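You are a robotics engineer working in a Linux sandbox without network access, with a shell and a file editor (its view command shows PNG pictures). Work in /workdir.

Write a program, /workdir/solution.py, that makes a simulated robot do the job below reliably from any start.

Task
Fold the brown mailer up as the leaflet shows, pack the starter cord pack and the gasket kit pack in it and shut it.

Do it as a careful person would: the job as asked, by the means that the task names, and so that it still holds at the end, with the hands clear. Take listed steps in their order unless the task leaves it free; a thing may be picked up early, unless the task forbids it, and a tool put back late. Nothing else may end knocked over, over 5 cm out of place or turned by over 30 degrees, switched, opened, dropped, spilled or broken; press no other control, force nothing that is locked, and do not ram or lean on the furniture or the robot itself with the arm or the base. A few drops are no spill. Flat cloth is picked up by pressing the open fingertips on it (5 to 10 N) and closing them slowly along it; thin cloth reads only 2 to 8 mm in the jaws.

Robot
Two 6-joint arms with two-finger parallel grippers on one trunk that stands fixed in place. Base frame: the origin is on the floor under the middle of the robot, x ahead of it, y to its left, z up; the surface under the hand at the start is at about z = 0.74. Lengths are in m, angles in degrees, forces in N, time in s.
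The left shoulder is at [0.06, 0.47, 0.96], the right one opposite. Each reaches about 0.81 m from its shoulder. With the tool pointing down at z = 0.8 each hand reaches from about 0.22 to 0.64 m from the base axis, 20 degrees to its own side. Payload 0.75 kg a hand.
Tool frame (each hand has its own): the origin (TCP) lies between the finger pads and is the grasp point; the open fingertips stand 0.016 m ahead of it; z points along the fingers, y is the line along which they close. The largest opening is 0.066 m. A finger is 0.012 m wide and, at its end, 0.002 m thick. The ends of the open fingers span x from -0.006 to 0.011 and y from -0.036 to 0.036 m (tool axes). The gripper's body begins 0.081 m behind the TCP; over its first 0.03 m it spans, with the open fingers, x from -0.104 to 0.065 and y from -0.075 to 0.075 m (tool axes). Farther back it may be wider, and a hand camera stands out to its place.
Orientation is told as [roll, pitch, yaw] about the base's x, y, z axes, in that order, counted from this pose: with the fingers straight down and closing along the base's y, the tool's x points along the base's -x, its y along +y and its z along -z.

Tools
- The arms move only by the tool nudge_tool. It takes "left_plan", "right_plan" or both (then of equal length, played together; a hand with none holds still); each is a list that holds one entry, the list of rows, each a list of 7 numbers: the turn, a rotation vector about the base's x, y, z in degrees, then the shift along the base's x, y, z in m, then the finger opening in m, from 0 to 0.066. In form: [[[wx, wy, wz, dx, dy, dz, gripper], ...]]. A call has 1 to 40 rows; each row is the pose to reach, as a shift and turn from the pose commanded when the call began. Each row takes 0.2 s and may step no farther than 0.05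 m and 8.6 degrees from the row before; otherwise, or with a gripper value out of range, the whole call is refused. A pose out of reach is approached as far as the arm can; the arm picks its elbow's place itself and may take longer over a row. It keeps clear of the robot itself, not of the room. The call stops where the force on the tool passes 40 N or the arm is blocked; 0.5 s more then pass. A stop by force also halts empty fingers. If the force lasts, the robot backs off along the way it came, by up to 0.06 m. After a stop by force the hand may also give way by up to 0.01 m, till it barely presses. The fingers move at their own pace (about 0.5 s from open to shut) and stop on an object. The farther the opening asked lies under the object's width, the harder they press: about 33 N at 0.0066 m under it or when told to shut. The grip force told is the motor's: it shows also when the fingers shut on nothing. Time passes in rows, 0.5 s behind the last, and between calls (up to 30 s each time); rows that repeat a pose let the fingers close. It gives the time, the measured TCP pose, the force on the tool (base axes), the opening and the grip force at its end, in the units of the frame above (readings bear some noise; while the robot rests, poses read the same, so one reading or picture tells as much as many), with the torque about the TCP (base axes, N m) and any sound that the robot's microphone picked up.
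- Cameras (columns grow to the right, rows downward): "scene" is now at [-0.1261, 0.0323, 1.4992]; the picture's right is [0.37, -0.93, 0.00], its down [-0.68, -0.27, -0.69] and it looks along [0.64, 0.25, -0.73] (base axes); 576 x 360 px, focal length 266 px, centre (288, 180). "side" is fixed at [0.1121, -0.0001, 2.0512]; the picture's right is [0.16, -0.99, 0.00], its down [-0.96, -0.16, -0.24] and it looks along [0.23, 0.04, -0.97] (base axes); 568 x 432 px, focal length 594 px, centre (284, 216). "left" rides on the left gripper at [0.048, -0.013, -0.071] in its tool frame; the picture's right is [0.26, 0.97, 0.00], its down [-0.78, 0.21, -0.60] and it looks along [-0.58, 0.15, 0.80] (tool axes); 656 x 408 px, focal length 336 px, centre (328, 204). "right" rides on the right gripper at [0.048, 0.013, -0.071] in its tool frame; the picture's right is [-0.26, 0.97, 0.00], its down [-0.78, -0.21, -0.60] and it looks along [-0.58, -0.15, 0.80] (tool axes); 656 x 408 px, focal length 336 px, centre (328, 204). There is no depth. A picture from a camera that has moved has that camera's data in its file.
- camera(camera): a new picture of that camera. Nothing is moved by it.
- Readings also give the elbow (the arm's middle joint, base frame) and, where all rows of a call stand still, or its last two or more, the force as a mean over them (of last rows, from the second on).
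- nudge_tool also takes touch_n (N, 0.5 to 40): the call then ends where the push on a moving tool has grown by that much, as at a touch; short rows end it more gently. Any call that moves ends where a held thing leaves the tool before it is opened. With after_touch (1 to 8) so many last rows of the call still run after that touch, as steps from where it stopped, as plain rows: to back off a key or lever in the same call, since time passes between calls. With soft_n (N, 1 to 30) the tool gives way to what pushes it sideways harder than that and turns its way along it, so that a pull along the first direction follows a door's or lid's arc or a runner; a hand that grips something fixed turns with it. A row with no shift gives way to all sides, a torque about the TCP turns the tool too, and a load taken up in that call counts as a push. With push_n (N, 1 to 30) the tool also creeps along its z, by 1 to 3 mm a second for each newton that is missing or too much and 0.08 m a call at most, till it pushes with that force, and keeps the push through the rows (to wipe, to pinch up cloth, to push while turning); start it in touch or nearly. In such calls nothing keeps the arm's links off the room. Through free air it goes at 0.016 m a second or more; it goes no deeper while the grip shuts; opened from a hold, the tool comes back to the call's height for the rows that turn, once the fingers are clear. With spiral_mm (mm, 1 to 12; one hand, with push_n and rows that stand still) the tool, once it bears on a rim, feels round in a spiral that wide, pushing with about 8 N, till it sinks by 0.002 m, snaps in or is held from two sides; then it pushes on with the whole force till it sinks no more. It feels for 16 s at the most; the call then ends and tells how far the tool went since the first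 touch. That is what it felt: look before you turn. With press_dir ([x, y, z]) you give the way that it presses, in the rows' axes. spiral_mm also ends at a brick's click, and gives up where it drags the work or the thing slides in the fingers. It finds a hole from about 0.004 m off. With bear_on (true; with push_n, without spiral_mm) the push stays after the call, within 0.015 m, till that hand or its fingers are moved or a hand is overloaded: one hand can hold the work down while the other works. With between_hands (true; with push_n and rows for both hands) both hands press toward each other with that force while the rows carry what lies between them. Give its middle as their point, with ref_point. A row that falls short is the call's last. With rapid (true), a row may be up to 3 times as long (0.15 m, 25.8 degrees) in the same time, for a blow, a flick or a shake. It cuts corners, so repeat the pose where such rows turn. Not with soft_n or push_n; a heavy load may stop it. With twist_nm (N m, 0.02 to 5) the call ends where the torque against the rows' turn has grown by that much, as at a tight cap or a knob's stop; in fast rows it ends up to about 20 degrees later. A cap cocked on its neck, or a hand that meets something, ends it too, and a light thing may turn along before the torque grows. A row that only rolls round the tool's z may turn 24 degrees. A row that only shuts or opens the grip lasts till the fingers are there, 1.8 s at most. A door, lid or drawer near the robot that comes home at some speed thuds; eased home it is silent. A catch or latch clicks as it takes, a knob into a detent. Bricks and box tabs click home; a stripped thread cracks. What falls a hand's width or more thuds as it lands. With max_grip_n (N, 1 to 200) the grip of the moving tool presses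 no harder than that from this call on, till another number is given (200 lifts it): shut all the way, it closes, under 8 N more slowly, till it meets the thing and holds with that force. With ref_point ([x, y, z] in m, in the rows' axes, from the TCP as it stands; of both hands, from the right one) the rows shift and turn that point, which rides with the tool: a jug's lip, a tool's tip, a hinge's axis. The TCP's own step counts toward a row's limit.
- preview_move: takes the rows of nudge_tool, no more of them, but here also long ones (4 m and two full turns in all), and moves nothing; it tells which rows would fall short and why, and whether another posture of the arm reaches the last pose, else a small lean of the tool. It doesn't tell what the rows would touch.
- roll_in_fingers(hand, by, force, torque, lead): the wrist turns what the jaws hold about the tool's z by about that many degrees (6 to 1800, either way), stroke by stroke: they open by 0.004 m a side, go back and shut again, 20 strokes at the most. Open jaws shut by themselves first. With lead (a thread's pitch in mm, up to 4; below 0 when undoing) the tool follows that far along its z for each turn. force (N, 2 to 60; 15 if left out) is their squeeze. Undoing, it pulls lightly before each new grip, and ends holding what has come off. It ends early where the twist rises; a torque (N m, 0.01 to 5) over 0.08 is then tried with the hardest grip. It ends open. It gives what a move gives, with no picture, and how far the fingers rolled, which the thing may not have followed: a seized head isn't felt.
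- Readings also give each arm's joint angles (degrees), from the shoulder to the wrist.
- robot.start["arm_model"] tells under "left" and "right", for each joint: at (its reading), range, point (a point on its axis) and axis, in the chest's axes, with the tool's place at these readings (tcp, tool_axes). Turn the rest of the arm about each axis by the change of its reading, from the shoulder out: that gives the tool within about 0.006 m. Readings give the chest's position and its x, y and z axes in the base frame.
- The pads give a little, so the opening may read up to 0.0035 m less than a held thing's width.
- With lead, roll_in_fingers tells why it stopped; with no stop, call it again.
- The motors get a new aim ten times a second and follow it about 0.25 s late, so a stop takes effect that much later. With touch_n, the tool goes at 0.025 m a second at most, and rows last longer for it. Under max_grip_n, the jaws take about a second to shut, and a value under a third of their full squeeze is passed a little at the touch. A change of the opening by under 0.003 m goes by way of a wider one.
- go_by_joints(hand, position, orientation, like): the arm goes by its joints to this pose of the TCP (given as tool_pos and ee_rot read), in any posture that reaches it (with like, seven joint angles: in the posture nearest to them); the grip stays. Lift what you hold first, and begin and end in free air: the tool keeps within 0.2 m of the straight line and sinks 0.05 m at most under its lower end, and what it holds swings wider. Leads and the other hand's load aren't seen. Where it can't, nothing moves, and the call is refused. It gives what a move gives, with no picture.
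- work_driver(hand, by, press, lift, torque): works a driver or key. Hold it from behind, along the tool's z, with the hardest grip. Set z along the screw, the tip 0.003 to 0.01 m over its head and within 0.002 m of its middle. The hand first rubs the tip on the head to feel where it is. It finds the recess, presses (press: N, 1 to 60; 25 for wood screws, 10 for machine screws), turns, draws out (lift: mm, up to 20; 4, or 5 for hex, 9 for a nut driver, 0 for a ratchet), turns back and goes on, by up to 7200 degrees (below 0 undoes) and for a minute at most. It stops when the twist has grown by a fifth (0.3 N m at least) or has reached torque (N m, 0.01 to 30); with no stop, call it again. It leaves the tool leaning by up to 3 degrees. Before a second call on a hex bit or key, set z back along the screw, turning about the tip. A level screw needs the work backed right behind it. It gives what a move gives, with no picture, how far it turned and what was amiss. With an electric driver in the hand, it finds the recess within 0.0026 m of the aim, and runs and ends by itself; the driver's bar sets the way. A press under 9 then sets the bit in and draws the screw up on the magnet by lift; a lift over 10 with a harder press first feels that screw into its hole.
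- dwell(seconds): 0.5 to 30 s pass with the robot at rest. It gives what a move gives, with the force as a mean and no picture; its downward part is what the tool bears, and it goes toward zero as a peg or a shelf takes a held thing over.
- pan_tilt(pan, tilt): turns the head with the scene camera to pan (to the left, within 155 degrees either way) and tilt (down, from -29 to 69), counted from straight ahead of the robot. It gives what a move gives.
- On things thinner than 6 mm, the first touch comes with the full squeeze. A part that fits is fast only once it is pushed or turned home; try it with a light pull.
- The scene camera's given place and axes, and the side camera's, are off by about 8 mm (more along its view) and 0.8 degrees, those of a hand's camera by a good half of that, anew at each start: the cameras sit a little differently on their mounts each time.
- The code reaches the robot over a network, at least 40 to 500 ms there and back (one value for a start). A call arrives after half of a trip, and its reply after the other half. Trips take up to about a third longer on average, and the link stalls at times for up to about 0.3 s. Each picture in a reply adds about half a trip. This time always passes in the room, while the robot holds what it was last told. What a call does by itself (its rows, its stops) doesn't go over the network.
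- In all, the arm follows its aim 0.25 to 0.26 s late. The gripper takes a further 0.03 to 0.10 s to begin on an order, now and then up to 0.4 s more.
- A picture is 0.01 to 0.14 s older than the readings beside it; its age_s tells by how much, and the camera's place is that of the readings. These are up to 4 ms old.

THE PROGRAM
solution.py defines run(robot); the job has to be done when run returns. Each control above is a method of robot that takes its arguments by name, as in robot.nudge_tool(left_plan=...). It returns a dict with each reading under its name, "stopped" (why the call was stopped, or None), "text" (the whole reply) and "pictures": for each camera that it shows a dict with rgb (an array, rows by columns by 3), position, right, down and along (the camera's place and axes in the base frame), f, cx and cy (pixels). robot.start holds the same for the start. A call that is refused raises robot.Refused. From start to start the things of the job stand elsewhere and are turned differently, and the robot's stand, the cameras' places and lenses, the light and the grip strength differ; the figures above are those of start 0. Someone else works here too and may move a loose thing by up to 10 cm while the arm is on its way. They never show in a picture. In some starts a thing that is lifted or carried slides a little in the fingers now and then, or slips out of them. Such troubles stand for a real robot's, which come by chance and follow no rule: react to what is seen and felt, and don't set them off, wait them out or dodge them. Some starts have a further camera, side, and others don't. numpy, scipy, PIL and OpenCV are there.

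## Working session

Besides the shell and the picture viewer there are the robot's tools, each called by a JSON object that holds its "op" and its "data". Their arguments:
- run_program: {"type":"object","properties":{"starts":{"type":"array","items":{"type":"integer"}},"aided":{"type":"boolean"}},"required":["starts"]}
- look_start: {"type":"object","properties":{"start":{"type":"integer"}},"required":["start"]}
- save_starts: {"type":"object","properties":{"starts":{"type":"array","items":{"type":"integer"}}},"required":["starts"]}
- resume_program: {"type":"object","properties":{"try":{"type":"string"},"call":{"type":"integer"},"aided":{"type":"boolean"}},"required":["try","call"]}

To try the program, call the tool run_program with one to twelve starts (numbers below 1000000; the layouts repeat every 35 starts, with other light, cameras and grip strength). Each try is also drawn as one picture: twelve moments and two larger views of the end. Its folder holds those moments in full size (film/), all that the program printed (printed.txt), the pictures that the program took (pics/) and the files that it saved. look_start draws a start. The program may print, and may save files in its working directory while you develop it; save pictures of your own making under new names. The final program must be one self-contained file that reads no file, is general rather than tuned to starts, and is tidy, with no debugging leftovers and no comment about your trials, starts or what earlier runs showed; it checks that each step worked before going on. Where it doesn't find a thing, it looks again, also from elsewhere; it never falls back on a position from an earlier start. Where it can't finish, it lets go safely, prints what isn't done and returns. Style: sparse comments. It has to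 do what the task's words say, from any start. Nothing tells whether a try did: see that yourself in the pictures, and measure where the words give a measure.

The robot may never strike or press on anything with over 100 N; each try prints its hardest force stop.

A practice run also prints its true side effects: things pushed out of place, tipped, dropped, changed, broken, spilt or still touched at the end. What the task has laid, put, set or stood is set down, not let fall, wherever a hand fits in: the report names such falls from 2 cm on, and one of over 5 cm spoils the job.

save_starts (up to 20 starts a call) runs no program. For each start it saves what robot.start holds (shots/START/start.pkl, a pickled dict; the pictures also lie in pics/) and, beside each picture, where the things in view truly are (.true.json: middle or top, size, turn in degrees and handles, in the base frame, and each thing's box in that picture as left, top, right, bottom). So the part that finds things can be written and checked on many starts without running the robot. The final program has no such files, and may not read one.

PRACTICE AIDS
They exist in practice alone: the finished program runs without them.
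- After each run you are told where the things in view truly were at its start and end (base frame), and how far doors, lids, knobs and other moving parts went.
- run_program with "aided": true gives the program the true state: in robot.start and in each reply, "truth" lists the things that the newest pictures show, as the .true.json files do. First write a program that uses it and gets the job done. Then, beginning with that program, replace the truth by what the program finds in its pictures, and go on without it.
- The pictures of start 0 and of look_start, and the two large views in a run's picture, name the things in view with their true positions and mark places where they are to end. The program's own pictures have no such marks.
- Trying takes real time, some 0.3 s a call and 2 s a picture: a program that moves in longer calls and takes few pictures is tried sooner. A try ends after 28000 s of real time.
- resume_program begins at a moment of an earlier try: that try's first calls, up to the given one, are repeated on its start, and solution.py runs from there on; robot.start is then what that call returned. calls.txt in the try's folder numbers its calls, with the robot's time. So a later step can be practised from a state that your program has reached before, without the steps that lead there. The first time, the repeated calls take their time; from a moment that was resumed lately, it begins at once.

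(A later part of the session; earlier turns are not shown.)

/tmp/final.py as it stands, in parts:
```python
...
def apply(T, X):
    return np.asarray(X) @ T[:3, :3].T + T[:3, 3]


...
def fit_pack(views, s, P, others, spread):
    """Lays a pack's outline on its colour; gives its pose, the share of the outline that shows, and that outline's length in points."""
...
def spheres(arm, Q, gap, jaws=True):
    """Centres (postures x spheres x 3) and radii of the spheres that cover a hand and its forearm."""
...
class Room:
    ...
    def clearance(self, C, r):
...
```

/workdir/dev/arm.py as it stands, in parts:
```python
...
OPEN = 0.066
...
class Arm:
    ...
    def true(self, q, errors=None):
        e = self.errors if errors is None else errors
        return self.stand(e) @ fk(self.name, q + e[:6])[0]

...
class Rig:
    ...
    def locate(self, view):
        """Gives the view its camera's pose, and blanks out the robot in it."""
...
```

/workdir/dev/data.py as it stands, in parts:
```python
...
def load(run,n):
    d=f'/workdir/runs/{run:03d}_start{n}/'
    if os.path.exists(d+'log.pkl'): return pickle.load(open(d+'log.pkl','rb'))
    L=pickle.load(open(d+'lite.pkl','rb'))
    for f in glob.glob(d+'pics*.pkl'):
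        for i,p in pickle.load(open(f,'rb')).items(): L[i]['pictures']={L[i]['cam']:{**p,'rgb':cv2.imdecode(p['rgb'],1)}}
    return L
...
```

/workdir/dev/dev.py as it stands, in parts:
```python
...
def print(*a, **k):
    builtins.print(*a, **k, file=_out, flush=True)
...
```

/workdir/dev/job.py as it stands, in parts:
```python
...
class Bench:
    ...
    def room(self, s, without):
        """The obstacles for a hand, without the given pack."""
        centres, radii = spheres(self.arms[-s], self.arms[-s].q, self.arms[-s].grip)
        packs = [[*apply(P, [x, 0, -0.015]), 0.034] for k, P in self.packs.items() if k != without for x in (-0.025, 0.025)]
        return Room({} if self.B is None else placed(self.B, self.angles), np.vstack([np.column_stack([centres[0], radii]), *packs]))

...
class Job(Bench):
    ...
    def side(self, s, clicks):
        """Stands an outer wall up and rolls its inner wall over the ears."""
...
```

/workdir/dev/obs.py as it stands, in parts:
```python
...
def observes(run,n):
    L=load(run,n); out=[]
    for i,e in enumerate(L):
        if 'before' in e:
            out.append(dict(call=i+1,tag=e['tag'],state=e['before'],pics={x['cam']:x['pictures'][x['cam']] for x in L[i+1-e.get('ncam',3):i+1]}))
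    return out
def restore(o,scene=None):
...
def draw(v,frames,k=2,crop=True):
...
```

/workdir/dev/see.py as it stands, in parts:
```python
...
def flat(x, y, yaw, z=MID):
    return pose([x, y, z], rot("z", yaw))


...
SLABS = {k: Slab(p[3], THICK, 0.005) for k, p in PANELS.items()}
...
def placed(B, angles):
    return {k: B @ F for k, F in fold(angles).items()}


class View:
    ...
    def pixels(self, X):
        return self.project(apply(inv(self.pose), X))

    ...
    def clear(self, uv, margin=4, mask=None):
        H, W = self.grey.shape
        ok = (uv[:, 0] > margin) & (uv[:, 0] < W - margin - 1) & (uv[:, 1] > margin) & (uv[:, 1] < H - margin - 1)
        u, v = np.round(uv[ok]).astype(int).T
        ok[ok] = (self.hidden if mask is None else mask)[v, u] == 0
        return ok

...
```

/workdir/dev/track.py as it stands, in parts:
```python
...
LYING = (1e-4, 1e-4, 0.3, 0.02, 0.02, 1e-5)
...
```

```bash
cd /workdir/dev; cat see.py track.py
```

```text
from scipy.ndimage import map_coordinates
from scipy.optimize import least_squares

TABLE = 0.74
MID = TABLE + THICK / 2
UP = np.array([0, 0, 1.0])
PLATE = (0.175, 0.84)
PACKS = {1: (0.090, 0.052, 0.019), -1: (0.076, 0.050, 0.018)}
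MOUNT = {h: pose([0.048, -0.0128 * s, -0.0712 - 0.0008 * s], Rot.from_matrix(
    [[0.256 * s, -0.7757, -0.5769], [0.9667, 0.2054 * s, 0.1527 * s], [0, -0.5968, 0.8024]]).as_matrix()) for h, s in SIGN.items()}
FINGER = np.array([[16.5, 19.6, -25], [8.2, 2.4, 15.6], [8.2, 0, 15.6], [-1.5, 0, 15.6], [-21.5, 5.5, -40]]) / 1000
FINGER_HULL = np.array([(8.2, 0, 16), (8.2, 2.4, 16), (-1.5, 0, 16), (-1.5, 2.4, 16), (26, 5, -40), (19, 21, -30), (22, 24, -40),
                        (-21.5, 5, -40), (-16, 24, -40), (31, 6, -52), (31, 25, -52), (-26, 6, -52), (-26, 25, -52)]) / 1000


def flat(x, y, yaw, z=MID):
    return pose([x, y, z], rot("z", yaw))


def place(B):
    return np.r_[B[:2, 3], np.degrees(np.arctan2(B[1, 0], B[0, 0]))]


def untwist(T):
    return np.r_[Rot.from_matrix(T[:3, :3]).as_rotvec(), T[:3, 3]]


class Slab:
    """A flat convex piece, with points along its rim and their outward normals."""

    def __init__(self, corners, thick, spacing):
        self.thick, X, N = thick, [], []
        self.corners = np.vstack([corners + z * thick * UP for z in (-0.5, 0.5)])
        for a, b in zip(corners, np.roll(corners, -1, 0)):
            n = max(1, int(np.linalg.norm(b - a) / spacing))
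            X += [a + (k + 0.5) / n * (b - a) for k in range(n)]
            N += [np.cross(unit(b - a), UP)] * n
        self.rim, self.normals = np.array(X), np.array(N)
        hull = cv2.convexHull(corners[:, :2].astype(np.float32))[:, 0]
        sides = [[b[1] - a[1], a[0] - b[0], 0, a[1] * b[0] - a[0] * b[1]] / np.linalg.norm(b - a) for a, b in zip(hull, np.roll(hull, -1, 0))]
        self.planes = np.array(sides + [(0, 0, z, -thick / 2) for z in (1, -1)])

    def outside(self, Y):
        return (Y[..., :2] @ self.planes[:-2, :2].T + self.planes[:-2, 3]).max(-1)


SLABS = {k: Slab(p[3], THICK, 0.005) for k, p in PANELS.items()}
SLABS.update({s: Slab(np.array([(-1, -1, 0), (1, -1, 0), (1, 1, 0), (-1, 1, 0)]) * size / 2, size[2], 0.003) for s, size in PACKS.items()})


def placed(B, angles):
    return {k: B @ F for k, F in fold(angles).items()}


class View:
    def __init__(self, pic, white=None):
        self.f, self.c = pic["f"], np.array([pic["cx"], pic["cy"]]) - 0.5
        self.pose = pose(pic["position"], Rot.from_matrix(np.column_stack([pic["right"], pic["down"], pic["along"]])).as_matrix())
        rgb = cv2.GaussianBlur(np.asarray(pic["rgb"], np.float32), (0, 0), 0.7)
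        self.grey = rgb.mean(2)
        self.hidden = np.zeros(self.grey.shape, np.uint8)
        self.white = self.table_colour(rgb) if white is None else white
        R, G, B = (rgb / self.white).transpose(2, 0, 1)
        glare = np.clip((rgb[..., 0] - 232) / 20, 0, 1)
        self.tint = {"card": np.clip((R - B) / (R + B + 30) / 0.16 + 0.7 * glare, 0, 1),
                     1: np.clip((G - np.maximum(R, B)) / (G + 30) / 0.2, 0, 1), -1: np.clip((B - R) / (B + 30) / 0.35, 0, 1)}
        self.shade = np.log(self.grey + 20)
        self.sharp = {"card": (R - 0.8 * B) / (cv2.blur(R, (15, 15)) + 30) / 0.35,
                      1: (G - R) / (cv2.blur(G, (9, 9)) + 30) / 0.3, -1: (B - R) / (cv2.blur(B, (9, 9)) + 30) / 0.4}

    def table_colour(self, rgb):
        spots = np.mgrid[0.25:0.56:0.01, -0.3:0.55:0.01, TABLE:1].reshape(3, -1).T
        uv = self.pixels(spots)
        u, v = uv[self.clear(uv)].astype(int).T
        colours = rgb[v, u] / self.grey[v, u, None].clip(1)
        colours = colours[(self.grey[v, u] > 60) & (rgb[v, u, 0] < 240)]
        order = np.argsort(colours[:, 0] - colours[:, 2])
        return np.median(colours[order[len(order) // 10:len(order) // 2]], 0).astype(np.float32)

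    def project(self, Y):
        return Y[..., :2] / np.maximum(Y[..., 2:], 1e-3) * self.f + self.c

    def pixels(self, X):
        return self.project(apply(inv(self.pose), X))

    def reach(self, length, X):
        """The pixels that this length makes at X."""
        return float(np.clip(np.ceil(length * self.f / np.linalg.norm(X - self.pose[:3, 3])), 2, 25))

    def paint(self, mask, X):
        cv2.fillConvexPoly(mask, cv2.convexHull(np.clip(self.pixels(X) * 8, -1e5, 1e5).astype(np.int32)), 1, shift=3)

    def clear(self, uv, margin=4, mask=None):
        H, W = self.grey.shape
        ok = (uv[:, 0] > margin) & (uv[:, 0] < W - margin - 1) & (uv[:, 1] > margin) & (uv[:, 1] < H - margin - 1)
        u, v = np.round(uv[ok]).astype(int).T
        ok[ok] = (self.hidden if mask is None else mask)[v, u] == 0
        return ok

    def outline(self, frames, whole=False, every=1):
        """Points on the slabs' visible edges: places, outward normals across the view, slabs, and whether another slab lies behind."""
        points, planes, origin = [], [], self.pose[:3, 3]
        for i, (k, F) in enumerate(frames.items()):
            slab, eye = SLABS[k], (origin - F[:3, 3]) @ F[:3, :3]
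            rim, normals, up = slab.rim[::every], slab.normals[::every], np.sign(eye[2]) * UP
            facing = ((eye - rim) * normals).sum(1, keepdims=True)
            far = rim - np.sign(facing) * slab.thick / 2 * up
            near = far if k in PACKS else rim + THICK / 2 * up
            across = normals * abs(eye[2]) - facing * up
            points.append(np.hstack([apply(F, far), apply(F, near), across @ F[:3, :3].T, np.full((len(rim), 1), i)]))
            P = np.column_stack([slab.planes[:, :3] @ F[:3, :3].T, slab.planes @ [*eye, 1]]).astype(np.float32)
            planes.append(P[np.argsort(slab.planes[:, :3] @ up)])
        points = np.vstack(points)
        points = points[((points[:, :3] - origin) @ self.pose[:3, 2] > 0.03) & (whole | self.clear(self.pixels(points[:, :3])))]
        X, near, N, owners = points[:, :3], points[:, 3:6], points[:, 6:9], points[:, 9].astype(int)
        N /= np.linalg.norm(N, axis=1, keepdims=True) + 1e-12
        depth = (X - origin) @ self.pose[:3, 2]
        px = depth / self.f
        rays = (X - origin + np.array([-px, np.minimum(2 * px, 0.0015), 2.5 * px, 5 * px])[..., None] * N).astype(np.float32)
        first = np.full(rays.shape[:2], 9.0)
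        for i, P in enumerate(planes):
            rate = (P[:, :3] @ rays.reshape(-1, 3).T).reshape(len(P), *first.shape) + 1e-12
            t = -P[:, 3, None, None] / rate
            enter, leave = np.where(rate < 0, t, 0).max(0), np.where(rate > 0, t, 9).min(0)
            first = np.where((enter < leave) & (owners != i), np.minimum(first, enter), first)
        face = np.array([P[-1] for P in planes])[owners]
        under = np.where(first < 9, -first * (rays * face[:, :3]).sum(2) - face[:, 3], 1)
        ok = ((first[0] - 1) * depth > -0.004) & (under[1:].min(0) > -0.001) & (under[3] > 0.003) & ((first[3] - 1) * depth > -0.004)
        inner = (first[1:] < 9).any(0)
        ok &= ~inner | (first[3] < 9)
        return np.where(inner[:, None], near, X)[ok], N[ok], owners[ok], inner[ok]

    def silhouette(self, frames, whole=False):
        X, N, _, inner = self.outline(frames, whole)
        return X[~inner], N[~inner]

    def contrast(self, colour, moves, X, N, width):
        """For each move of the outline, how much more of the colour lies just inside it than just outside."""
        px = width * self.f / np.median(apply(inv(self.pose), X)[:, 2])
        image = np.pad(np.where(self.hidden, np.nan, cv2.GaussianBlur(self.tint[colour], (0, 0), px / 2)), 1, constant_values=np.nan)
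        points, scores = np.array([X - width * N, X + width * N], np.float32)[:, None, ::max(1, len(X) // 120)], []
        for M in np.array_split((inv(self.pose) @ moves).astype(np.float32), len(moves) // 1000 + 1):
            uv = self.project(points @ M[:, :3, :3].transpose(0, 2, 1) + M[:, None, :3, 3]) + 1.5
            inner, outer = image[uv[..., 1].clip(0, len(image) - 1).astype(int), uv[..., 0].clip(0, image.shape[1] - 1).astype(int)]
            scores.append(np.nansum(inner - outer, 1) / inner.shape[1])
        return np.concatenate(scores)

    def edges(self, image, X, N, reach, signed=True):
        """How far along N (pixels) the image falls (or changes) most steeply, how deeply, and the pixels that a metre along N makes."""
        uv = self.pixels(X)
        along = np.cross(N, X - self.pose[:3, 3])
        d, out = self.pixels(X + 1e-4 * along) - uv, self.pixels(X + 1e-4 * N) - uv
        n = np.column_stack([-d[:, 1], d[:, 0]]) / (np.linalg.norm(d, axis=1)[:, None] + 1e-12)
        gain = (n * out).sum(1) * 1e4
        n *= np.sign(gain)[:, None]
        s = np.arange(-reach - 2, reach + 2.01, 0.5)
        Q = uv[:, None] + s[None, :, None] * n[:, None]
        profile = map_coordinates(image, [Q[..., 1], Q[..., 0]], order=1, mode="nearest")
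        fall, s = profile[:, :-4] - profile[:, 4:], s[2:-2]
        fall = np.where(np.reshape(signed, (-1, 1)), fall, np.abs(fall))
        i, j = np.arange(len(X)), (fall * np.exp(-0.5 * (s / reach) ** 2)).argmax(1).clip(2, len(s) - 3)
        w = np.stack([np.maximum(fall[i, j + k] - 0.5 * fall[i, j], 0) for k in range(-2, 3)], 1) + 1e-9
        off = s[j] + 0.5 * (w @ np.arange(-2, 3)) / w.sum(1)
        return off, fall[i, j] * self.clear(uv + off[:, None] * n), np.abs(gain)

    def settle(self, image, X, N, reach, floor, stiff, start=None):
        """Moves the camera so that the outline lies on the image's edges; gives the misses and the information gained."""
        off, height, gain = self.edges(image, X, N, reach)
        ok, W = height > floor, inv(self.pose)
        g = N[ok] @ W[:3, :3].T * gain[ok, None]
        J = np.hstack([np.cross(apply(W, X[ok]), g), g])
        step = solve(J, off[ok], 0.22 * reach, np.array(stiff), 0 if start is None else untwist(inv(start) @ self.pose))
        self.pose = self.pose @ inv(twist(step))
        miss = off[ok] - J @ step
        return miss, J.T @ (J / (1 + (miss[:, None] / (0.22 * reach)) ** 2))


def solve(J, off, scale, stiff, rest):
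    """A robust least-squares step, with springs that draw it toward `rest`."""
    step = np.zeros(J.shape[1])
    for _ in range(5):
        w = 1 / (1 + ((off - J @ step) / scale) ** 2)
        step = np.linalg.solve(J.T @ (J * w[:, None]) + np.diag(stiff), J.T @ (w * off) + stiff * rest)
    return step


def find_mount(hand, views, gap):
    """The hand camera's true place in the tool frame, from the outline of the open fingers."""
    X, D = [], []
    for s in (1, -1):
        V = (FINGER + [0, gap / 2, 0]) * [1, s, 1]
        for a, b, n in ((0, 1, 24), (2, 3, 8), (3, 4, 24)):
            X.append(V[a] + ((np.arange(n) + 0.5) / n)[:, None] * (V[b] - V[a]))
            D.append(np.tile(s * unit(V[b] - V[a]), (n, 1)))
    X, D, tries = np.vstack(X), np.vstack(D), []
    view, dark = copy.copy(views[0]), -np.mean([v.grey for v in views], 0)
    view.hidden = np.zeros_like(view.hidden)
    for d in [np.zeros(3)] + [0.007 * s * e for e in np.eye(3) for s in (1, -1)]:
        view.pose = MOUNT[hand] @ pose(d, np.eye(3))
        for reach in (40, 40, 25, 12, 6, 3):
            N = np.cross(X - view.pose[:3, 3], D)
            miss, _ = view.settle(dark, X, N / np.linalg.norm(N, axis=1, keepdims=True), reach, 12, [2e4] * 3 + [3e4] * 3, MOUNT[hand])
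        tries.append(((np.abs(miss) < 1).sum() / len(X), view.pose))
    return max(tries, key=lambda t: t[0])[1]


def grid(*ranges):
    return np.stack(np.meshgrid(*(np.arange(-n, n + 1) * step for n, step in ranges)), -1).reshape(-1, len(ranges))


def seek(views, colour, frames, centre, far, turn, step):
    """The slide and turn about the centre that best lays the slabs on that colour, and its score."""
    swing = 6 if colour == "card" else 1500 * step
    steps = grid(*[(round(far / step), step)] * 2, (round(turn / swing), swing))
    moves = np.tile(np.eye(4), (len(steps), 1, 1))
    moves[:, :3, :3] = Rot.from_euler("z", steps[:, 2:], degrees=True).as_matrix()
    moves[:, :2, 3] = centre[:2] + steps[:, :2] - moves[:, :2, :2] @ centre[:2]
    outlines = [(v, *v.silhouette(frames, True)) for v in views]
    score = sum(v.contrast(colour, moves, X, N, step) for v, X, N in outlines if len(X) > 10) + np.zeros(len(moves))
    return moves[score.argmax()], score.max()


def register(view, frames, swing=0):
    """Finds the camera's pose from the mailer's outline; gives the information on it, or None where the outline doesn't fit."""
    X, N = view.silhouette(frames, True)
    if swing and len(X) > 20:
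        turns = np.array([view.pose @ pose([0, 0, 0], R) @ inv(view.pose) for R in Rot.from_rotvec(grid(*[(swing // 2, 2)] * 3), degrees=True).as_matrix()])
        view.pose = inv(turns[view.contrast("card", turns, X, N, 0.012).argmax()]) @ view.pose
    for reach in (20, 20, 12, 12) * bool(swing) + (8, 6, 4, 3):
        X, N = view.silhouette(frames)
        if len(X) < 40:
            return None
        miss, info = view.settle(view.sharp["card"], X, N, reach, 0.15, [1e3] * 3 + [1e4] * 3)
    return info if (np.abs(miss) < 1.5).sum() > 0.55 * len(X) else None


HINGES = [k for k in PANELS if k != "base"]
DOUBT, INNER, NOISE, BIAS = 0.7, 0.4, 1.5, 0.45
SLACK = {True: [0.002] * 3 + [0.0006] * 3, False: [0.0008] * 3 + [0.0006] * 3}
LYING = (1e-4, 1e-4, 0.3, 0.02, 0.02, 1e-5)
HELD = (0.01, 0.15, 0.02, 0.01, 0.0005, 0.01)
SWINGS = {"front": (0, 100, 4), "back": (0, 100, 1.3), "lid": (-12, 94, 1.7), "tuck": (0, 110, 5), "fear": (-25, 110, 5), "bear": (-25, 110, 5), "wing": (0, 95, 5)}
ROLLS = [(o, t, r - t) for o in range(0, 91, 9) for r in range(0, min(40 + 2 * o, 181), 12) for t in [np.interp(r, [0, 20, 60, 130, 180], [0, 3, 36, 68, 80])]]


def lineage(k):
    return [k] + lineage(PANELS[k][0]) if k else []


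MOVED_BY = np.array([[h in lineage(k) for h in HINGES] for k in PANELS])


def measure(view, frames, tolerance, every=1):
    """The mailer's visible edge points, and how far off (pixels) and how clearly the picture shows each."""
    X, N, owners, inner = view.outline(frames, every=every)
    if len(X) < 5:
        return None
    reach = view.reach(tolerance, np.median(X, 0))
    off, height, gain = view.edges(view.sharp["card"], X, N, reach)
    clarity = np.clip(height / 0.125 - 0.6, 0, 1) * ~inner
    rise, height, _ = view.edges(-view.grey ** 2, X, N, reach)
    off = np.where((height > 2500) & (np.abs(rise - off) < 2), (off + rise) / 2, off)
    step, height, _ = view.edges(view.shade, X, N, reach, ~inner)
    shaded = np.clip(height / 0.1 - np.where(inner, 0.6, 1), 0, 1) * (clarity < 0.5)
    return X, N, owners, inner, np.where(shaded > clarity, step, off), np.maximum(clarity, shaded), gain, reach


class Fit:
    """A guess at the mailer's place and crease angles, held against some views."""

    def __init__(self, views, B, angles):
        self.views, self.B, self.angles = views, B, angles

    def rated(self, tolerance=0.002, every=1):
        found, due = np.zeros((2, len(PANELS)))
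        for view in self.views:
            if seen := measure(view, placed(self.B, self.angles), tolerance, every):
                _, _, owners, _, off, clarity, gain, reach = seen
                w = np.minimum(gain * 0.0015, 1)
                found += np.bincount(owners, w * clarity * np.exp(-(off / reach) ** 2), len(PANELS))
                due += np.bincount(owners, w, len(PANELS))
        self.share, self.merit = found.sum() / (due.sum() + 10), (found - BIAS * due).sum()
        misfits = [k.replace("inner", "outer") for k, f, d in zip(PANELS, found, due) if f < 0.5 * d - 3]
        self.suspects = [k for k in dict.fromkeys(misfits) if k.rstrip("LR") in (*SWINGS, "outer")]
        return self

    def refined(self, doubt, tolerances=(0.008, 0.008, 0.005, 0.003, 0.002), without=()):
        """Lays the edges on those in the pictures; doubt gives the degrees by which creases may be off."""
        views, n = [copy.copy(v) for v in self.views], 3 + len(HINGES)
        x = start = np.r_[place(self.B), [self.angles[k] for k in HINGES], np.zeros(6 * len(views))]
        spread = np.r_[0.01, 0.01, 4, [doubt.get(k, DOUBT) for k in HINGES], np.concatenate([SLACK[v.camera in SIGN] for v in views])]
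        for tolerance in tolerances:
            frames, rows = placed(flat(*x[:3]), dict(zip(HINGES, x[3:]))), [np.zeros((0, len(x) + 2))]
            axes = np.array([UP] + [frames[k][:3, :3] @ PANELS[k][2] for k in HINGES])
            pivots = np.array([frames["base"][:3, 3]] + [apply(frames[k], PANELS[k][1]) for k in HINGES])
            trusted = ~MOVED_BY[:, [k in without for k in HINGES]].any(1)
            for i, view in enumerate(views):
                view.pose = view.home @ inv(twist(x[n + 6 * i:][:6]))
                if seen := measure(view, frames, tolerance):
                    X, N, owners, inner, off, clarity, gain, reach = seen
                    g, W = N * gain[:, None], inv(view.pose)
                    J = np.zeros((len(X), len(x)))
                    J[:, :2] = g[:, :2]
                    J[:, 2:n] = np.radians(np.einsum("phc,pc->ph", np.cross(axes, X[:, None] - pivots), g))
                    J[:, 3:n] *= MOVED_BY[owners]
                    J[:, n + 6 * i:][:, :6] = np.hstack([np.cross(apply(W, X), g @ W[:3, :3].T), g @ W[:3, :3].T])
                    w = np.sqrt(clarity * trusted[owners] * np.minimum(gain * 0.0015, 1) * np.where(inner, INNER, 1)) * NOISE / reach
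                    rows.append(w[:, None] * np.column_stack([J, off, np.full(len(X), 0.3 * reach)]))
            A = np.vstack(rows)
            x = x + solve(A[:, :-2], A[:, -2], A[:, -1] + 1e-9, spread ** -2.0, start - x)
        return Fit(views, flat(*x[:3]), dict(zip(HINGES, x[3:]))).rated()

    def found_anew(self, creases, far):
        """Searches the table for the mailer, by the panels that these creases don't move."""
        frames = {k: F for k, F in placed(self.B, self.angles).items() if not set(lineage(k)) & set(creases)}
        fit = self
        for far, turn, step in ((far, 48, 0.012), (0.018, 6, 0.006)):
            frames = {k: F for k, F in placed(fit.B, self.angles).items() if k in frames}
            fit = Fit(self.views, seek(self.views, "card", frames, fit.B[:3, 3], far, turn, step)[0] @ fit.B, self.angles)
        return fit.refined({}, (0.014, 0.014, 0.008, 0.005, 0.003), creases)

    def swung(self, crease):
        """Tries the crease (a side flap's three together) through its whole swing."""
        kind, side = crease.rstrip("LR"), crease[-1]
        if kind == "outer":
            guesses, tolerance = [{k + side: a for k, a in zip(("outer", "top", "inner"), roll)} for roll in ROLLS], 0.005
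        else:
            guesses, tolerance = [{crease: a} for a in np.arange(*SWINGS[kind])], 0.003
        fit = best(*(Fit(self.views, self.B, {**self.angles, **g}).rated(tolerance, 2) for g in guesses))
        return fit.refined(dict.fromkeys(guesses[0], 4), (tolerance, tolerance, 0.002))


def best(*fits):
    return max(fits, key=lambda fit: fit.merit)


def follow(views, B, angles, creases=(), thorough=False):
    """The best fit to the views, from this expectation; the given creases, and if thorough all that misfit, may stand anywhere."""
    loose = [k for k in HINGES if k in creases or k[:3] in ("top", "inn") and "outer" + k[-1] in creases]
    doubt, guess = dict.fromkeys(loose, 4), Fit(views, B, angles)

    def polished(fit):
        for k in [*creases, *(fit.suspects if thorough else ())]:
            other = fit.swung(k)
            fit = other if other.merit > fit.merit + (3 if k in creases else 6) else fit
        return best(fit, fit.refined(doubt, (0.004, 0.002)))

    near = polished(best(guess.refined(doubt), guess.refined({}, without=loose)))
    if near.share > 0.76:
        return near
    far = polished(guess.found_anew(loose, 0.25 if thorough else 0.14))
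    return far if far.share > 0.64 and far.merit > near.merit + 10 else near


def fit_pack(views, s, P, others, spread):
    """Lays a pack's outline on its colour; gives its pose, the share of the outline that shows, and that outline's length in points."""
    start = P
    for tolerance in (0.008, 0.008, 0.004, 0.002, 0.002):
        rows, W, due = [np.zeros((0, 9))], inv(P), 1e-6
        for view in views:
            X, N, owners, _ = view.outline({s: P, **others})
            X, N = X[owners == 0], N[owners == 0]
            reach = view.reach(tolerance, P[:3, 3])
            off, height, gain = view.edges(view.sharp[s], X, N, reach)
            g, w = N @ W[:3, :3].T * gain[:, None], np.minimum(gain * 0.001, 1)
            clarity = w * np.clip(height / 0.12 - 0.6, 0, 1)
            J = np.column_stack([np.cross(apply(W, X), g), g, off, np.full(len(X), 0.3 * reach)]) * NOISE / reach
            rows.append(np.column_stack([J * np.sqrt(clarity)[:, None], clarity * np.exp(-(off / reach) ** 2)]))
            due += w.sum()
        A = np.vstack(rows)
        P = P @ twist(solve(A[:, :6], A[:, 6], A[:, 7] + 1e-9, np.array(spread) ** -2.0, untwist(W @ start)))
    return P, A[:, 8].sum() / due, due


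def find_pack(views, s, guess, others, far):
    """The pose of a pack that lies flat within this distance of the guess, or None."""

    def fit(P):
        inside = SLABS["base"].outside(apply(inv(others["base"]), P[:3, 3])) < 0
        return fit_pack(views, s, flat(*place(P), TABLE + PACKS[s][2] / 2 + THICK * inside), others, LYING)

    P, share, due = fit(guess)
    if share < 0.7 or due < 15:
        for far, turn, step in ((far, 90, 0.012), (0.015, 20, 0.004)):
            guess = seek(views, s, {s: guess}, guess[:3, 3], far, turn, step)[0] @ guess
        P, share, due = max((P, share, due), fit(guess), key=lambda found: (found[1] - BIAS) * found[2])
    return P if (share - 0.55) * due > 4 else None
```

```bash
cd /workdir/runs; sed -n '/8 pack the starter/,/10 crease/p' 071_start3528/out.txt | cut -c1-150;  sed -n '/8 pack the starter/,/10 crease/p' 071_start3521/out.txt | cut -c1-150; cat ../dev/obs.py ../dev/data.py
```

```text
== #408 8 pack the starter cord t=866
#415 OBS search:ready (389,2,0) 0.82  
   pack 1 False 
   pack 1 False 
#423 OBS search:ready (389,2,0) 0.82  
   pack 1 False 
   pack 1 False 
#431 OBS search:ready (390,2,0) 0.83  
#431 room 0.008 l tip (-117,328,327) push (-1,1,3) F8 g66 box(-0,-1,-0)  
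#436 OBS pick:pack (390,2,0) 0.85  
#438 gripped l tip (98,503,8) push (-0,0,0) F12 g50 box(-0,-1,-0)  
#444 OBS pack:<lambda> (390,2,-0) 0.86  
#444 held 0.95 0.0044 1.5 l tip (5,166,30) push (0,0,-0) F5 g50 box(0,-1,-0)  
#446 down l tip (7,30,19) push (1,-1,-3) F8 g50 box(0,-1,-0)  
#456 OBS review:until (388,3,-0) 0.83  
== #456 9 pack the gasket kit t=932
#460 OBS search:ready (389,3,-0) 0.83  
#460 room 0.007 r tip (-41,-300,281) push (-0,0,0) F6 g66 box(0,-2,-0)  
#465 OBS pick:pack (389,3,-0) 0.82  
#467 gripped r tip (136,-298,8) push (1,0,-0) F8 g48 box(-1,-1,-0)  
#473 OBS pack:<lambda> (389,3,-0) 0.83  
#473 held 0.96 0.0032 1.4 r tip (9,-166,28) push (-0,-0,1) F10 g48 box(0,-1,-0)  
#475 down r tip (7,-32,14) push (1,1,-1) F5 g48 box(0,-1,-0)  
#483 OBS review:until (388,1,0) 0.83  
== #483 10 crease the tuck flap t=966
== #411 8 pack the starter cord t=852
#418 OBS search:ready (390,2,0) 0.80  outerL outerR 
   pack 1 False 
   pack 1 False 
#426 OBS search:ready (390,2,0) 0.82  outerL outerR 
#426 room 0.008 l tip (-5,393,277) push (1,-0,0) F9 g66 box(1,-0,-0)  
#431 OBS pick:pack (390,2,0) 0.80  outerR 
#433 gripped l tip (77,399,8) push (0,-0,1) F9 g50 box(1,-0,-0)  
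#439 OBS pack:<lambda> (389,2,0) 0.80  outerR 
#439 held 0.95 0.0021 0.2 l tip (5,166,28) push (-0,1,2) F12 g50 box(1,-1,-0)  
#441 down l tip (3,32,14) push (1,-1,-1) F6 g50 box(1,-1,-0)  
#451 OBS review:until (388,5,-1) 0.82  outerR 
== #451 9 pack the gasket kit t=905
#455 OBS search:ready (389,5,-1) 0.82  
#455 room 0.007 r tip (-39,-306,280) push (0,-0,-1) F9 g66 box(0,0,-0)  
#460 OBS pick:pack (389,5,-1) 0.84  
#462 gripped r tip (141,-298,8) push (0,0,-0) F12 g48 box(0,0,-0)  
#468 OBS pack:<lambda> (388,5,-1) 0.84  
#468 held 0.96 0.0029 1.3 r tip (6,-165,28) push (1,-1,1) F11 g48 box(0,-0,-0)  
#470 down r tip (6,-31,15) push (1,0,-1) F4 g48 box(0,-0,-0)  
#478 OBS review:until (388,4,-1) 0.85  
== #478 10 crease the tuck flap t=938
from data import *
exec(open('job.py').read()); exec(open('main.py').read())
from sheet import sheet
S66=[1,10,12,15,20,31]
def observes(run,n):
    L=load(run,n); out=[]
    for i,e in enumerate(L):
        if 'before' in e:
            out.append(dict(call=i+1,tag=e['tag'],state=e['before'],pics={x['cam']:x['pictures'][x['cam']] for x in L[i+1-e.get('ncam',3):i+1]}))
    return out
def restore(o,scene=None):
    J,A,R,T=pickle.loads(o['state'])
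    rig=Rig.__new__(Rig); rig.__dict__.update(R); rig.arms={h:Arm(h) for h in HANDS}; rig.scene=scene if scene is not None else R.get('scene')
    for h in HANDS: rig.arms[h].__dict__.update(A[h])
    j=Packer(rig); j.__dict__.update(J)
    views=[]
    for c,p in o['pics'].items():
        v=View(p,rig.white[c]); v.rgb=np.asarray(p['rgb'],np.float32); v.camera=c; v.postures={h:(a.q,a.gap) for h,a in rig.arms.items()}; views.append(rig.locate(v))
    T['Bc']=T['C']@T['B']
    return j,views,T
def draw(v,frames,k=2,crop=True):
    im=cv2.resize(np.clip(v.rgb[...,::-1],0,255).astype(np.uint8),None,fx=k,fy=k,interpolation=cv2.INTER_CUBIC)
    hid=cv2.resize(v.hidden,None,fx=k,fy=k,interpolation=cv2.INTER_NEAREST); im[hid>0]=im[hid>0]*0.6+np.array([60,0,0])
    X,N,o,inner=v.outline(frames)
    U=(v.pixels(X)+.5)*k-.5
    for u,i in zip(U,inner): cv2.circle(im,tuple((u*8).astype(int).tolist()),7 if k<5 else 14,(255,0,255) if i else (0,255,0),-1,cv2.LINE_AA,3)
    if crop and len(U)>3:
        lo=np.maximum(U.min(0)-30,0).astype(int); hi=(U.max(0)+30).astype(int); im=im[lo[1]:hi[1],lo[0]:hi[0]]
    return im
from lib import *
import pickle,glob
def load(run,n):
    d=f'/workdir/runs/{run:03d}_start{n}/'
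    if os.path.exists(d+'log.pkl'): return pickle.load(open(d+'log.pkl','rb'))
    L=pickle.load(open(d+'lite.pkl','rb'))
    for f in glob.glob(d+'pics*.pkl'):
        for i,p in pickle.load(open(f,'rb')).items(): L[i]['pictures']={L[i]['cam']:{**p,'rgb':cv2.imdecode(p['rgb'],1)}}
    return L
def pics(L,cam=None,tag=None):
    return [e for e in L if e.get('cam') and (cam is None or e['cam']==cam) and (tag is None or e['tag']==tag)]
def bgr(e): return np.ascontiguousarray(np.asarray(e['pictures'][e['cam']]['rgb'])[...,::-1]).astype(np.uint8)
S62=[15,8,17,11,12,10,0,1,20,31,32,6]
```

```bash
cd /workdir/dev; cat > t81.py <<'E'
from obs import *
O=[o for o in observes(71,3528) if o['call'] in(415,423,431)]
ims=[]
for o in O:
    j,V,T=restore(o)
    for v in V:
        if v.camera!='right':
            im=draw(v,{1:j.packs[1]},k=1,crop=False); ims.append(cv2.resize(im,(576,360)))
    print(o['call'],[ (v.camera,fit_pack([v],1,j.packs[1],placed(j.B,j.angles),LYING)[1:]) for v in V])
cv2.imwrite('/tmp/a.png',np.vstack([np.hstack(ims[i:i+2]) for i in (0,2,4)]))
E
OMP_NUM_THREADS=1 python3 t81.py
```

```text
415 [('scene', (np.float64(0.7444602589534728), np.float64(23.246718592898915))), ('left', (np.float64(0.0), np.float64(1e-06))), ('right', (np.float64(0.5043962109042051), np.float64(30.87117583717844)))]
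423 [('scene', (np.float64(0.7364716122629272), np.float64(23.259837805393182))), ('left', (np.float64(0.0), np.float64(1e-06))), ('right', (np.float64(0.4799667548718545), np.float64(22.079685160088633)))]
431 [('scene', (np.float64(0.7399403957608222), np.float64(23.252230231264594))), ('left', (np.float64(0.0), np.float64(1e-06))), ('right', (np.float64(0.579055472693129), np.float64(34.79885348100028)))]
```

View /tmp/a.png

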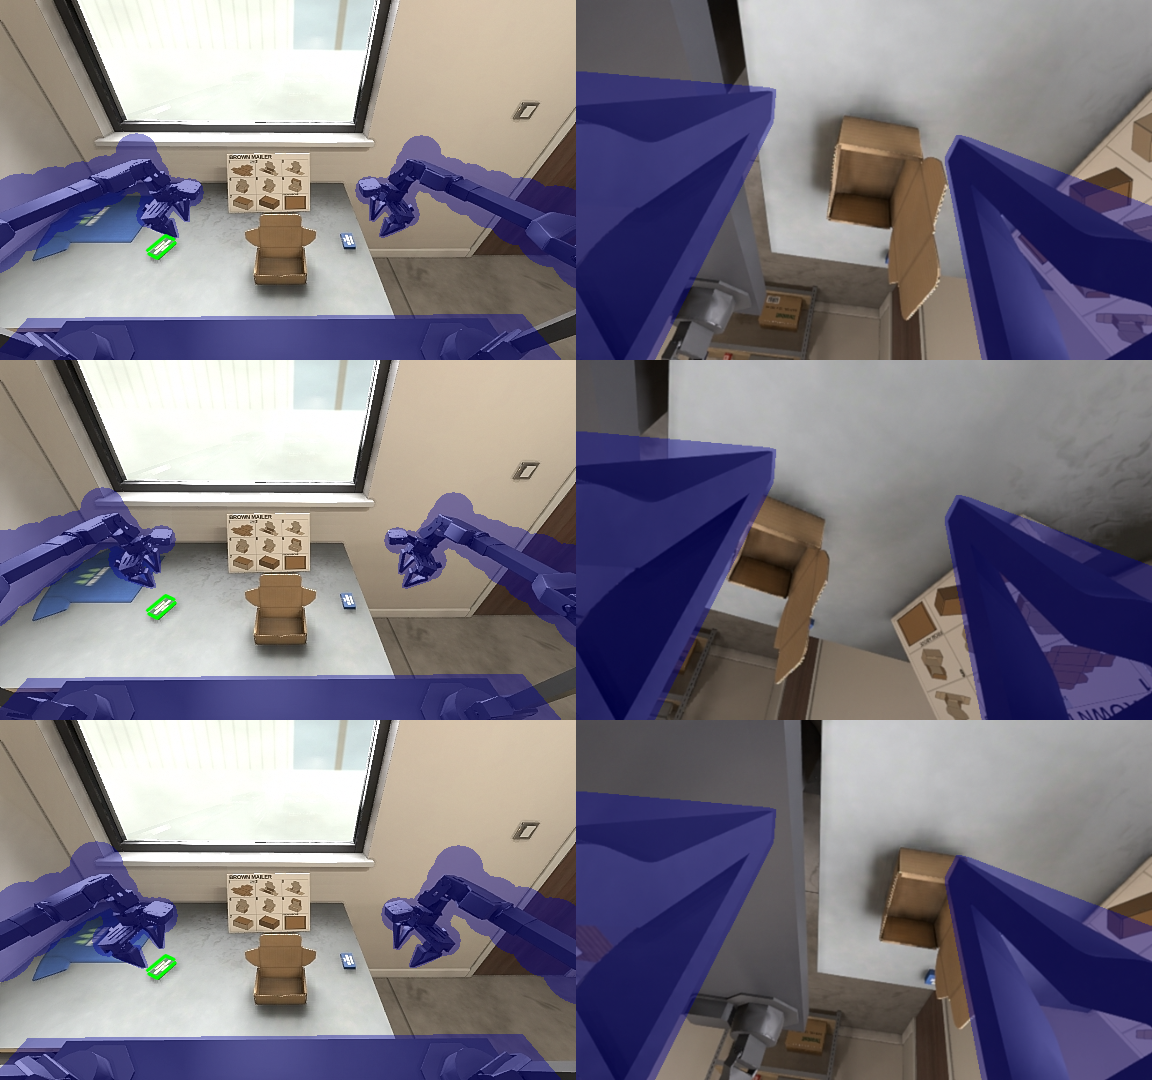

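```bash
cd /workdir/dev; cat > t82.py <<'E'
from obs import *
o=[o for o in observes(71,3528) if o['call']==415][0]
j,V,T=restore(o); v=[v for v in V if v.camera=='left'][0]
np.set_printoptions(precision=2,suppress=True,linewidth=200)
for q in ([20,-7,103,0,104,20],[15,-14,107,0,95,15],[15,-20,110,0,100,15],[12,-20,100,0,112,12],[15,-25,105,0,112,15]):
    q=np.array(q,float); v.postures['left']=(q,OPEN); j.rig.locate(v); print(q,j.arms[1].true(q)[:3,3], 'clear',j.room(1,None).clearance(*spheres(j.arms[1],q,OPEN)))
    for x in np.arange(.60,.24,-.06):
        print('  %.2f'%x,*['#' if v.clear(v.pixels(apply(flat(x,y,0,.76),SLABS[1].rim))).mean()>.7 else '.' for y in np.arange(.68,.1,-.04)])
E
OMP_NUM_THREADS=1 python3 t82.py; python3 - <<'E'
import json,glob
P={}
for f in glob.glob('/workdir/shots/*/pics/*scene.true.json')+glob.glob('/workdir/shots/*/pics/*side.true.json'):
    d=json.load(open(f)); d=d if isinstance(d,list) else d.get('things',d)
    for t in d:
        P.setdefault(t['name'],set()).add(tuple(round(x,2) for x in t.get('centre',[0,0])[:2]))
import numpy as np
for k,v in P.items():
    a=np.array(list(v)); 
    if a.any(): print(k,len(a),a.min(0),a.max(0))
E
```

```text
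[ 20.  -7. 103.   0. 104.  20.] [0.3  0.38 1.04] clear [0.22]
  0.60 # # # # # # # # # # # . . . .
  0.54 . # # # # # # # # # . . . . .
  0.48 . . # # # # # # # # . . . . .
  0.42 . . . # # # # # # . . . . . .
  0.36 . . . # # # # # # . . . . . .
  0.30 . . . # # # # # # . . . . . .
[ 15. -14. 107.   0.  95.  15.] [0.31 0.4  1.05] clear [0.23]
  0.60 . # # # # # # # # # . . . . .
  0.54 . . # # # # # # # # . . . . .
  0.48 . . . # # # # # # . . . . . .
  0.42 . . . # # # # # # . . . . . .
  0.36 . . . # # # # # # # . . . . .
  0.30 # # # # # # # # # . . . . . .
[ 15. -20. 110.   0. 100.  15.] [0.27 0.41 1.06] clear [0.22]
  0.60 # # # # # # # # # # . . . . .
  0.54 . # # # # # # # # # . . . . .
  0.48 . . # # # # # # # . . . . . .
  0.42 . . # # # # # # # . . . . . .
  0.36 . . . # # # # # # . . . . . .
  0.30 # . # # # # # # # # . # . . .
[ 12. -20. 100.   0. 112.  12.] [0.26 0.43 1.12] clear [0.27]
  0.60 # # # # # # # # # # . . . . .
  0.54 # # # # # # # # # # . . . . .
  0.48 . # # # # # # # # . . . . . .
  0.42 . # # # # # # # # . . . . . .
  0.36 . . # # # # # # . . . . . . .
  0.30 . # # # # # # # # . . . . # .
[ 15. -25. 105.   0. 112.  15.] [0.23 0.42 1.11] clear [0.26]
  0.60 # # # # # # # # # # . . . . .
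  0.54 # # # # # # # # # # . . . . .
  0.48 # # # # # # # # # . . . . . .
  0.42 . # # # # # # # # . . . . . .
  0.36 . . # # # # # # # . . . . . .
  0.30 . . # # # # # # # . . . . . .
brown mailer 32 [ 0.25 -0.07] [0.38 0.24]
starter cord pack 33 [0.31 0.22] [0.58 0.55]
gasket kit pack 34 [ 0.33 -0.35] [ 0.57 -0.1 ]
brown mailer right outer wall 33 [ 0.23 -0.19] [0.43 0.12]
brown mailer right wall top 31 [ 0.21 -0.23] [0.46 0.09]
brown mailer right inner wall 27 [ 0.18 -0.26] [0.48 0.06]
brown mailer right front ear 31 [ 0.17 -0.19] [0.36 0.16]
brown mailer right back ear 31 [ 0.3 -0.2] [0.48 0.1 ]
brown mailer left back ear 27 [0.28 0.02] [0.52 0.31]
brown mailer front wall 26 [ 0.17 -0.08] [0.31 0.27]
brown mailer left outer wall 33 [0.2  0.05] [0.46 0.35]
brown mailer left wall top 31 [0.22 0.08] [0.48 0.38]
brown mailer left lid wing 17 [ 0.37 -0.01] [0.58 0.32]
brown mailer left inner wall 33 [0.2  0.12] [0.5  0.42]
brown mailer back wall 28 [ 0.34 -0.09] [0.47 0.17]
brown mailer left front ear 19 [0.17 0.04] [0.38 0.38]
brown mailer right lid wing 21 [ 0.38 -0.22] [0.54 0.12]
brown mailer lid 17 [ 0.41 -0.12] [0.55 0.23]
brown mailer tuck flap 3 [ 0.49 -0.02] [0.53 0.26]
```

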